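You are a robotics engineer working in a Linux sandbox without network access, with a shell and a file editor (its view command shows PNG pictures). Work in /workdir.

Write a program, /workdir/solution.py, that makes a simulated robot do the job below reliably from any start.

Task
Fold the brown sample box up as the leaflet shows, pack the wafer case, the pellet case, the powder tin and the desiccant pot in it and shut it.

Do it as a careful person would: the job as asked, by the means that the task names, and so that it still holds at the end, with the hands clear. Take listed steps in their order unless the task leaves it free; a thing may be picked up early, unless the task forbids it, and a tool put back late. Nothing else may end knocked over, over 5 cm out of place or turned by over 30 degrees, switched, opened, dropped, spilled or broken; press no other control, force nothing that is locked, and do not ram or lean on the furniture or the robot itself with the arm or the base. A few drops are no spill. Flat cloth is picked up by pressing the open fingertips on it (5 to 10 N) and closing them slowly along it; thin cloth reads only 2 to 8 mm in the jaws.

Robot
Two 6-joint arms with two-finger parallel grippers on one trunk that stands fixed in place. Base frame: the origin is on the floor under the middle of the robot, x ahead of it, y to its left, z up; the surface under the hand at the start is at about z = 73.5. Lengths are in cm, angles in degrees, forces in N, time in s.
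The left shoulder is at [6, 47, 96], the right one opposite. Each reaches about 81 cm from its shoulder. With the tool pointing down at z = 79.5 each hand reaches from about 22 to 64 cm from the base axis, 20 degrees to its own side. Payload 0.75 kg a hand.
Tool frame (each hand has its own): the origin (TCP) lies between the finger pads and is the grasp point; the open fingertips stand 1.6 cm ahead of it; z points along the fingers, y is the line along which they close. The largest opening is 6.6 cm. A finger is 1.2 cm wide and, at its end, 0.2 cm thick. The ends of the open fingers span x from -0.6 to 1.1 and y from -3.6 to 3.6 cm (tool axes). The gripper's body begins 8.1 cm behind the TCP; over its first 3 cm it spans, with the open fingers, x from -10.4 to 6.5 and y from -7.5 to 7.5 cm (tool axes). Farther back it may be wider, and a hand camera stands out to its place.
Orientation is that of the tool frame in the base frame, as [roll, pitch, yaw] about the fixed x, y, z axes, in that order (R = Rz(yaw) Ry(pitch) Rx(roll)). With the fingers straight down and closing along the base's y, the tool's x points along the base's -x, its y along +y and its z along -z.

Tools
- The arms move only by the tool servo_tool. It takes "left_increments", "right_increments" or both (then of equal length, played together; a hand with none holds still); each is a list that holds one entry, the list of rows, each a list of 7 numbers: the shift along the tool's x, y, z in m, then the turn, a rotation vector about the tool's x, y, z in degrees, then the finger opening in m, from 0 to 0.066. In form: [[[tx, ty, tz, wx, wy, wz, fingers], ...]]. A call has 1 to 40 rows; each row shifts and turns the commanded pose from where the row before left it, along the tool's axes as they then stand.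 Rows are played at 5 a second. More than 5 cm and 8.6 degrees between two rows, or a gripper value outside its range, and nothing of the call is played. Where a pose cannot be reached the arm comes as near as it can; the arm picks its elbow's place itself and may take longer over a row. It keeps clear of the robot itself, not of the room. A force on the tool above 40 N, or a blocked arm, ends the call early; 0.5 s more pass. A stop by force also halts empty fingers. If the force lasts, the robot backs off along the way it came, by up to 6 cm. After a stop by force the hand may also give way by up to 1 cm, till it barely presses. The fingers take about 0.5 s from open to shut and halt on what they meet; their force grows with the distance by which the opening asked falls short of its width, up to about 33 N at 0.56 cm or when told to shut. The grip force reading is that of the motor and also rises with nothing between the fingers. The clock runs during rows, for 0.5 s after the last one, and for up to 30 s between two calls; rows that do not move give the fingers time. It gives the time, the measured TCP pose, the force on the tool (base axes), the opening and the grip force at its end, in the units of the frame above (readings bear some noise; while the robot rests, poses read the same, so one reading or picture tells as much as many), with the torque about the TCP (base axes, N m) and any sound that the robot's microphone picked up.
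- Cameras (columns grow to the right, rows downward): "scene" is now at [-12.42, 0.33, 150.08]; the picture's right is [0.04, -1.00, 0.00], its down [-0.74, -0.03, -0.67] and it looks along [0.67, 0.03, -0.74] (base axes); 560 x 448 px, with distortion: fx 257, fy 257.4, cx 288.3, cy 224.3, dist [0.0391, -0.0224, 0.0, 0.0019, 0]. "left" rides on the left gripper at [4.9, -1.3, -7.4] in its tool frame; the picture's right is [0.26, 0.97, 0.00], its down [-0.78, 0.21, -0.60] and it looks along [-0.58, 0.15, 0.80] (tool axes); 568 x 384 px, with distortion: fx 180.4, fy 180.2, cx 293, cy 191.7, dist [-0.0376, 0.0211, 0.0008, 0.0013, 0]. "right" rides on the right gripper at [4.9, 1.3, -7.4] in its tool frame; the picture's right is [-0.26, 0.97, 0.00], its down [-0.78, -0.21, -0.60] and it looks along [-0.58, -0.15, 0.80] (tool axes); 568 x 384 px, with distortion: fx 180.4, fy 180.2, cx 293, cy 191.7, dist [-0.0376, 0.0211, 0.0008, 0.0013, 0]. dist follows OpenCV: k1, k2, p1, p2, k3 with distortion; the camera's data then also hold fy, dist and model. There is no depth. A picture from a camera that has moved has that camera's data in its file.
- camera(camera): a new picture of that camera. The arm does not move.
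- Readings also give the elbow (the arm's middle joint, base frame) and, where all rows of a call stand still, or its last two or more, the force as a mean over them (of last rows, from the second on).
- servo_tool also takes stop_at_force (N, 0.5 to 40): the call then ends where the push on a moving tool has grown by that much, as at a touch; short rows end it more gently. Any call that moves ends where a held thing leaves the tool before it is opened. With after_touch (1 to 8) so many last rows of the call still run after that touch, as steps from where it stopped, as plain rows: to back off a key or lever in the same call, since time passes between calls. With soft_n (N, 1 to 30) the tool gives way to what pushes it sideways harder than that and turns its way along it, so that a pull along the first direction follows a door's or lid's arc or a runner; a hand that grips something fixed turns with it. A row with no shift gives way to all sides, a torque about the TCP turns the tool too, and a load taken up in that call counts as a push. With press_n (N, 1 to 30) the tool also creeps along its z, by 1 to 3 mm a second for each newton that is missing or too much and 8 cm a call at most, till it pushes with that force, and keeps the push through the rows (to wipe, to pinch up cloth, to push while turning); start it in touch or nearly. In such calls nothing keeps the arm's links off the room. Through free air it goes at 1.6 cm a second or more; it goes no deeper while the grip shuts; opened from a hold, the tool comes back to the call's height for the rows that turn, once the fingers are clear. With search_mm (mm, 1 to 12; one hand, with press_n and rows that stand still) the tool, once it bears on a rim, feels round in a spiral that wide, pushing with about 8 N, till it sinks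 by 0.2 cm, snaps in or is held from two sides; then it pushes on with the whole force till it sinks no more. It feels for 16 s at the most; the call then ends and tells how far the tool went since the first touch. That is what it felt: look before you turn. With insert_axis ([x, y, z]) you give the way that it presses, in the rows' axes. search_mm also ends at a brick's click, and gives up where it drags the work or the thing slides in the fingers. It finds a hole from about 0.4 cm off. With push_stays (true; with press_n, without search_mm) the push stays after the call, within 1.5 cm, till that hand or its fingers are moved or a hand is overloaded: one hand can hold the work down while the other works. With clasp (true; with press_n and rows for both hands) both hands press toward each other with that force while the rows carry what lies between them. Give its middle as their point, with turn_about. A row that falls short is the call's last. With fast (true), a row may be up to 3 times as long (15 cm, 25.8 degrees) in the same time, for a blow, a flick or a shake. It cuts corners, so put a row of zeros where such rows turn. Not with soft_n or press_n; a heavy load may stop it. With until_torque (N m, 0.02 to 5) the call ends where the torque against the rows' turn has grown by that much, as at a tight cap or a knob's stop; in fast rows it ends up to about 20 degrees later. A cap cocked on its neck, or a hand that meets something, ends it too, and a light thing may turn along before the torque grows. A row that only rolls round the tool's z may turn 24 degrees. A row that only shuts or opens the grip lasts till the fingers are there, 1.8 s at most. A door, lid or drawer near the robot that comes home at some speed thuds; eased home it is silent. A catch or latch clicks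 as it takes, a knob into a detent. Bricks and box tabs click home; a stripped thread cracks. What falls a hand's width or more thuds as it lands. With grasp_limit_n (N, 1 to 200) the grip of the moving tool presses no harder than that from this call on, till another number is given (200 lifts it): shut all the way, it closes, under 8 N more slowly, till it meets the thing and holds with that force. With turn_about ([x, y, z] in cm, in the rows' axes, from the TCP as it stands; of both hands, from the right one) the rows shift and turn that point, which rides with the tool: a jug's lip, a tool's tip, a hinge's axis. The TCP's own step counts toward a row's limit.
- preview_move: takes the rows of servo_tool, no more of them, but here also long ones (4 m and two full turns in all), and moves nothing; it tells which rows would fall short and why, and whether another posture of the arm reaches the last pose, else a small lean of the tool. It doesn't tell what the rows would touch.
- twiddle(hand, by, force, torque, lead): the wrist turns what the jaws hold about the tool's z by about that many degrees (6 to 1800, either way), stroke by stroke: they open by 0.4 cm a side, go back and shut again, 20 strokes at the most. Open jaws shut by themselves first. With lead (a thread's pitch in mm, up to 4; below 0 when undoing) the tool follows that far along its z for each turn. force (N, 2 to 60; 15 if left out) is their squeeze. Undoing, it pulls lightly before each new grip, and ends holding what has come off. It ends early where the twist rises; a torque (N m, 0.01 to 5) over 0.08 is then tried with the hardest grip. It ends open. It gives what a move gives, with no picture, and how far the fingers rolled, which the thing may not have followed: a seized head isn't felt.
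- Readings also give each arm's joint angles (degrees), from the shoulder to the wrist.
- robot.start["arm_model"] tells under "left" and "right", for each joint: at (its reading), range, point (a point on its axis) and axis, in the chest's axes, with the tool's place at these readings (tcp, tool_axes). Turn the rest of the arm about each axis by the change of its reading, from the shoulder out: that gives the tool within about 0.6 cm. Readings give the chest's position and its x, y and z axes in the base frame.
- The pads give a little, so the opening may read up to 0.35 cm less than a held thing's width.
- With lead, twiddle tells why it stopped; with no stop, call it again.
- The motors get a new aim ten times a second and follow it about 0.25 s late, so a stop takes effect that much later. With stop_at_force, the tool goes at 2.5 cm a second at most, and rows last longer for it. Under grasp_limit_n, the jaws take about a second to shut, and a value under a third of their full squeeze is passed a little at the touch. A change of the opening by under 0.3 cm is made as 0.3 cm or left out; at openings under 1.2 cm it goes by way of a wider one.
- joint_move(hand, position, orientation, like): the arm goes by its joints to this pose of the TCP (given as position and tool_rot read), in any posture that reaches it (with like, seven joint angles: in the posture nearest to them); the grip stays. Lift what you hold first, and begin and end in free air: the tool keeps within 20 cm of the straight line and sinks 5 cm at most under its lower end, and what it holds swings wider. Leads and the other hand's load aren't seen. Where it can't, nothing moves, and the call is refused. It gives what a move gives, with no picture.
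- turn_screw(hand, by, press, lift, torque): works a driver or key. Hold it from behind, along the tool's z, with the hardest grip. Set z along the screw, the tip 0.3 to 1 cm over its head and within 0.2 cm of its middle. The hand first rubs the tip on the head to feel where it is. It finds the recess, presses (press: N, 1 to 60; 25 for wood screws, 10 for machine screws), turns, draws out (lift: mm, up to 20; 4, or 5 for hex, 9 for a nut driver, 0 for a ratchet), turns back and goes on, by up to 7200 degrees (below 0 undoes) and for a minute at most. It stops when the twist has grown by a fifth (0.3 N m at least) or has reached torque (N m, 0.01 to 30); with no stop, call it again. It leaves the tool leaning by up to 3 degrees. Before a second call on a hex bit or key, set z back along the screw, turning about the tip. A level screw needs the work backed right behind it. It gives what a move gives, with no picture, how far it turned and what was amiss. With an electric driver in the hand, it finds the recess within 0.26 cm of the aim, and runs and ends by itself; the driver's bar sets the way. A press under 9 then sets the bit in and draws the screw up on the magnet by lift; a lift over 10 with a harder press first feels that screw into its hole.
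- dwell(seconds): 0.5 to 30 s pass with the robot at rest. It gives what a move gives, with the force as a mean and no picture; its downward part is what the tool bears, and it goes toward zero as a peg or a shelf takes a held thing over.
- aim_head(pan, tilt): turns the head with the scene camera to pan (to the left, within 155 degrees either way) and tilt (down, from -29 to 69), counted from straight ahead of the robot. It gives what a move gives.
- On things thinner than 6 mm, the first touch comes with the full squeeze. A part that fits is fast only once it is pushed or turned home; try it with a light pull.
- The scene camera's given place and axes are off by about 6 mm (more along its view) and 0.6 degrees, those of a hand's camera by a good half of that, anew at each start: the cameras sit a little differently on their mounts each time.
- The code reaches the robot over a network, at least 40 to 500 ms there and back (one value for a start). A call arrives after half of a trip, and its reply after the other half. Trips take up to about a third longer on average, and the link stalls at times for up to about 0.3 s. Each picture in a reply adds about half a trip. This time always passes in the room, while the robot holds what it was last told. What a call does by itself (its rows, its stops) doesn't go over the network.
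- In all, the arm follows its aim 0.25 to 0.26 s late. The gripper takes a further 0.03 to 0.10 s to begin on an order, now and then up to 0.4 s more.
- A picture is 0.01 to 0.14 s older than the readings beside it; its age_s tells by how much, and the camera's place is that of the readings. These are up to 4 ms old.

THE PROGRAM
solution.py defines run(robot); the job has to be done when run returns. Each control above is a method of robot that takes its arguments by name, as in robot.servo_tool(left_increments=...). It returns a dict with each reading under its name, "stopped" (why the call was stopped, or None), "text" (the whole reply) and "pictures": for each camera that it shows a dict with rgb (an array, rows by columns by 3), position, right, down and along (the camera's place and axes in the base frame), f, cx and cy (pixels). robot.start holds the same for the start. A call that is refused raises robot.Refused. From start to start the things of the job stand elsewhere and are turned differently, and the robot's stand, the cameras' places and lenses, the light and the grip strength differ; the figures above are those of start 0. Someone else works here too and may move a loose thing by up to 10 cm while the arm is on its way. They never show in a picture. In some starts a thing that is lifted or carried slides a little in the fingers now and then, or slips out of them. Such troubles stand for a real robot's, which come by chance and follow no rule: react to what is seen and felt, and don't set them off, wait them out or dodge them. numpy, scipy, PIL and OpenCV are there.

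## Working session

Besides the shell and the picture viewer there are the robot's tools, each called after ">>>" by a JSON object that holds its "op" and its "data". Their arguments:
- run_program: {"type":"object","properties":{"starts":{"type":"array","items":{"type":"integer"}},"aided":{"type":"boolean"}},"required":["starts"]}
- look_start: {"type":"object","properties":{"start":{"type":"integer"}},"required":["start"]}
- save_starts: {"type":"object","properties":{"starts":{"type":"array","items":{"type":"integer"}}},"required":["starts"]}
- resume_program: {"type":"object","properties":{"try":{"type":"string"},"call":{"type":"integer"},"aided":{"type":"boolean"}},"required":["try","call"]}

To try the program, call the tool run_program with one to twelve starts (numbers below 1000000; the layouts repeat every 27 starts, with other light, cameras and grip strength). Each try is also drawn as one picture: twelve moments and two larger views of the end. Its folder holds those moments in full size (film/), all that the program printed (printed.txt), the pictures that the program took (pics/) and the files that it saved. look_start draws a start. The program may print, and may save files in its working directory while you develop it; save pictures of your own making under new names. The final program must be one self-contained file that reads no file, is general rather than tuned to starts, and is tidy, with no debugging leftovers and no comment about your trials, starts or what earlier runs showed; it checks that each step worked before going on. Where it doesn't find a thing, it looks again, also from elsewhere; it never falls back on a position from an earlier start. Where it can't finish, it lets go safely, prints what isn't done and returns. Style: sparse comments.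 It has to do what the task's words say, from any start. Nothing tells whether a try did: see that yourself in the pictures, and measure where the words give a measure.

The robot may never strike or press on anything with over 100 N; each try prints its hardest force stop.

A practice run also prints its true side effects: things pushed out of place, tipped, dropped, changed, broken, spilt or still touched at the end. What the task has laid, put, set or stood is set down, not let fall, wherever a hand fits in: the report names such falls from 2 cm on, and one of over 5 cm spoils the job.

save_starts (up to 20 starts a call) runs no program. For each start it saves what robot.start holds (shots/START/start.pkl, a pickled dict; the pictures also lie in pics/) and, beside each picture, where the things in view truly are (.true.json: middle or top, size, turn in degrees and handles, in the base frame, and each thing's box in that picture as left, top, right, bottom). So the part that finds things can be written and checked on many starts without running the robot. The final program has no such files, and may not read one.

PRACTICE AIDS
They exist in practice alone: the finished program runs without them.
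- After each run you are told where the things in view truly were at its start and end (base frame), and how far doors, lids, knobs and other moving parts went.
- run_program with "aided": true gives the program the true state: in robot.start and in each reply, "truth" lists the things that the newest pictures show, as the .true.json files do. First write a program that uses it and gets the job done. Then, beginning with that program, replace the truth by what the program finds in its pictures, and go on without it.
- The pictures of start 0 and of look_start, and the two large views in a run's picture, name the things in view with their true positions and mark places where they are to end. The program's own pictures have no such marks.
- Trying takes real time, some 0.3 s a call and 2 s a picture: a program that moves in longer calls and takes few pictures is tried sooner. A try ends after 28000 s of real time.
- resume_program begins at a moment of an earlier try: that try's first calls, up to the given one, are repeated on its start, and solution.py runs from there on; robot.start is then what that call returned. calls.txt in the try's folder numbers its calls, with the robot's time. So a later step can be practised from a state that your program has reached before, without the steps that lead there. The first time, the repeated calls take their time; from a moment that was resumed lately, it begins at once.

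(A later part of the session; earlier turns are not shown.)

View /workdir/v/ends_full.png

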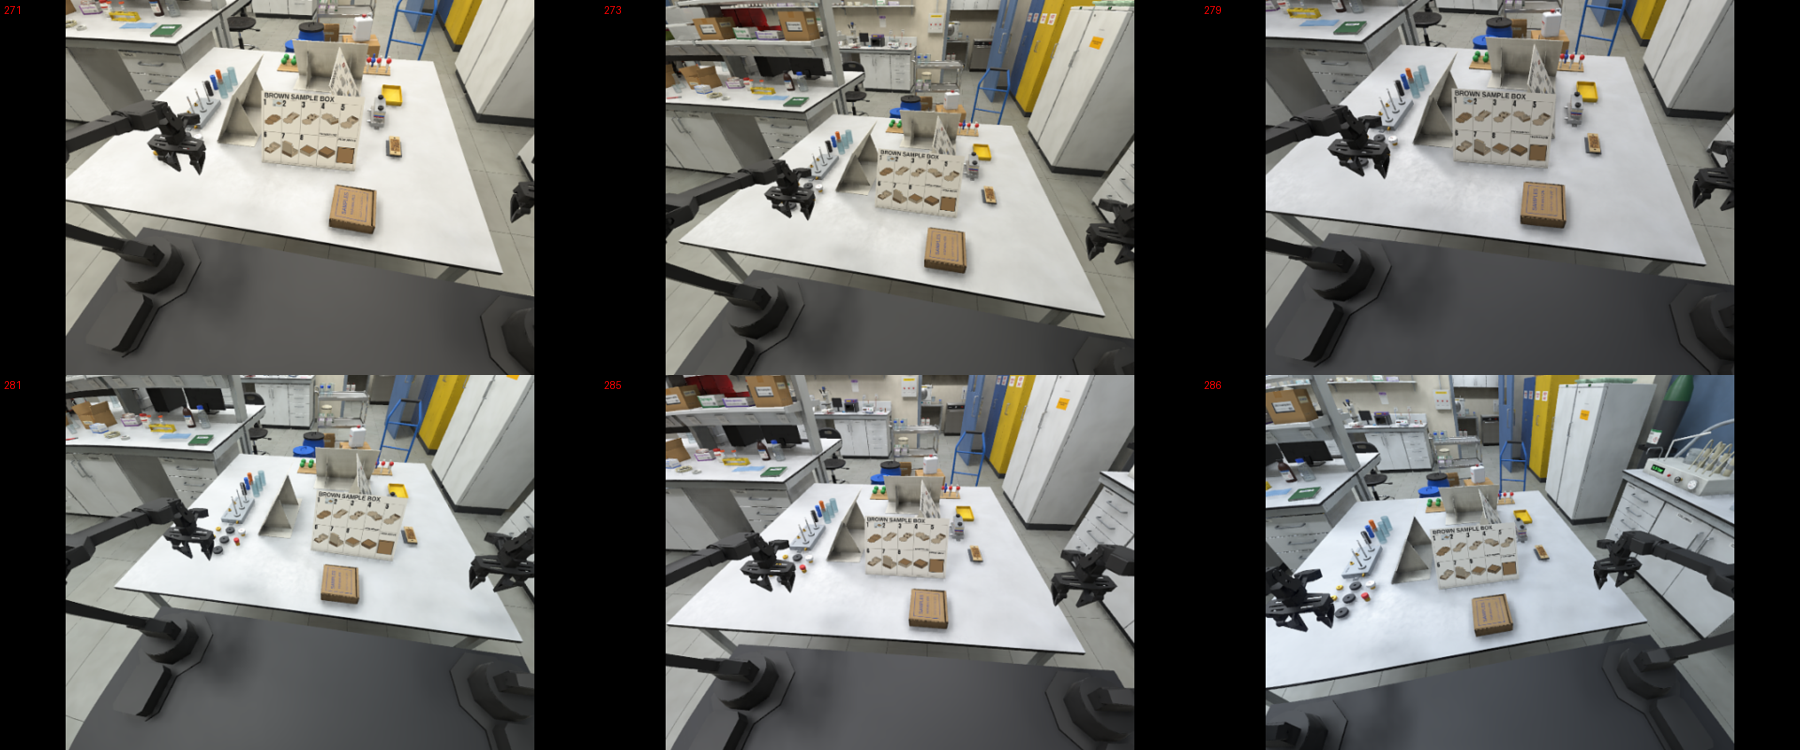

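```bash
cd /workdir && head -5 runs/080_start286/calls.txt; wc -l runs/080_start286/calls.txt; grep -n -i "stop" runs/080_start286/calls.txt | head -30; sed -n 1498,1550p solution.py
```

```text
1 2.7 s servo_tool
2 3.8 s joint_move
3 5.0 s joint_move
4 5.4 s camera
5 8.5 s servo_tool
424 runs/080_start286/calls.txt
# ---------------------------------------------------------------- the job

class Job(Folding, Packing):
    def regroup(self, step):
        """Gets clear after a mishap, and sees afresh how things stand."""
        self.let_go()
        if step not in (self.calibrate, self.make_room):
            self.make_room()
            self.part()
            self.look()

    def until(self, step, *arguments):
        """Repeats a step till its own check is met."""
        upset = False
        for self.tries in range(7):
            try:
                if upset:
                    self.regroup(step)
                upset = False
                if step(*arguments):
                    return True
            except Failed as trouble:
                upset = True
                print('Trying again:', trouble)
        return False

    def ready(self):
        self.part()
        return bool(self.look())

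    def run(self):
        steps = [('find the blank', self.calibrate), ('make room', self.make_room), ('get ready', self.ready),
                 ('fold the near side up', self.fold_side, -1), ('fold the far side up', self.fold_side, 1),
                 ('fold the back ears in', self.fold_ears, 'back'), ('fold the front ears in', self.fold_ears, 'front'),
                 ('lock the front wall', self.lock_front),
                 ('fold the far wing up', self.fold_wing, 1), ('fold the near wing up', self.fold_wing, -1),
                 ('fold the flap up', self.fold_lid_flap), ('square the back ears', self.tuck_ears),
                 *[('pack the ' + name, self.pack, name)
                   for name in ('wafer case', 'pellet case', 'powder tin', 'desiccant pot')],
                 ('raise the back wall', self.raise_back), ('shut the lid', self.shut_lid)]
        while steps and self.until(*steps[0][1:]):
            steps.pop(0)
        try:
            if steps:
                self.let_go()
            self.aside()
        except Failed as trouble:
            steps.append(('take the hands away (%s)' % trouble,))
        print('Not done: ' + '; '.join(step[0] for step in steps) if steps else 'The box is folded, packed and shut.')


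def run(robot):
    Job(robot).run()
```

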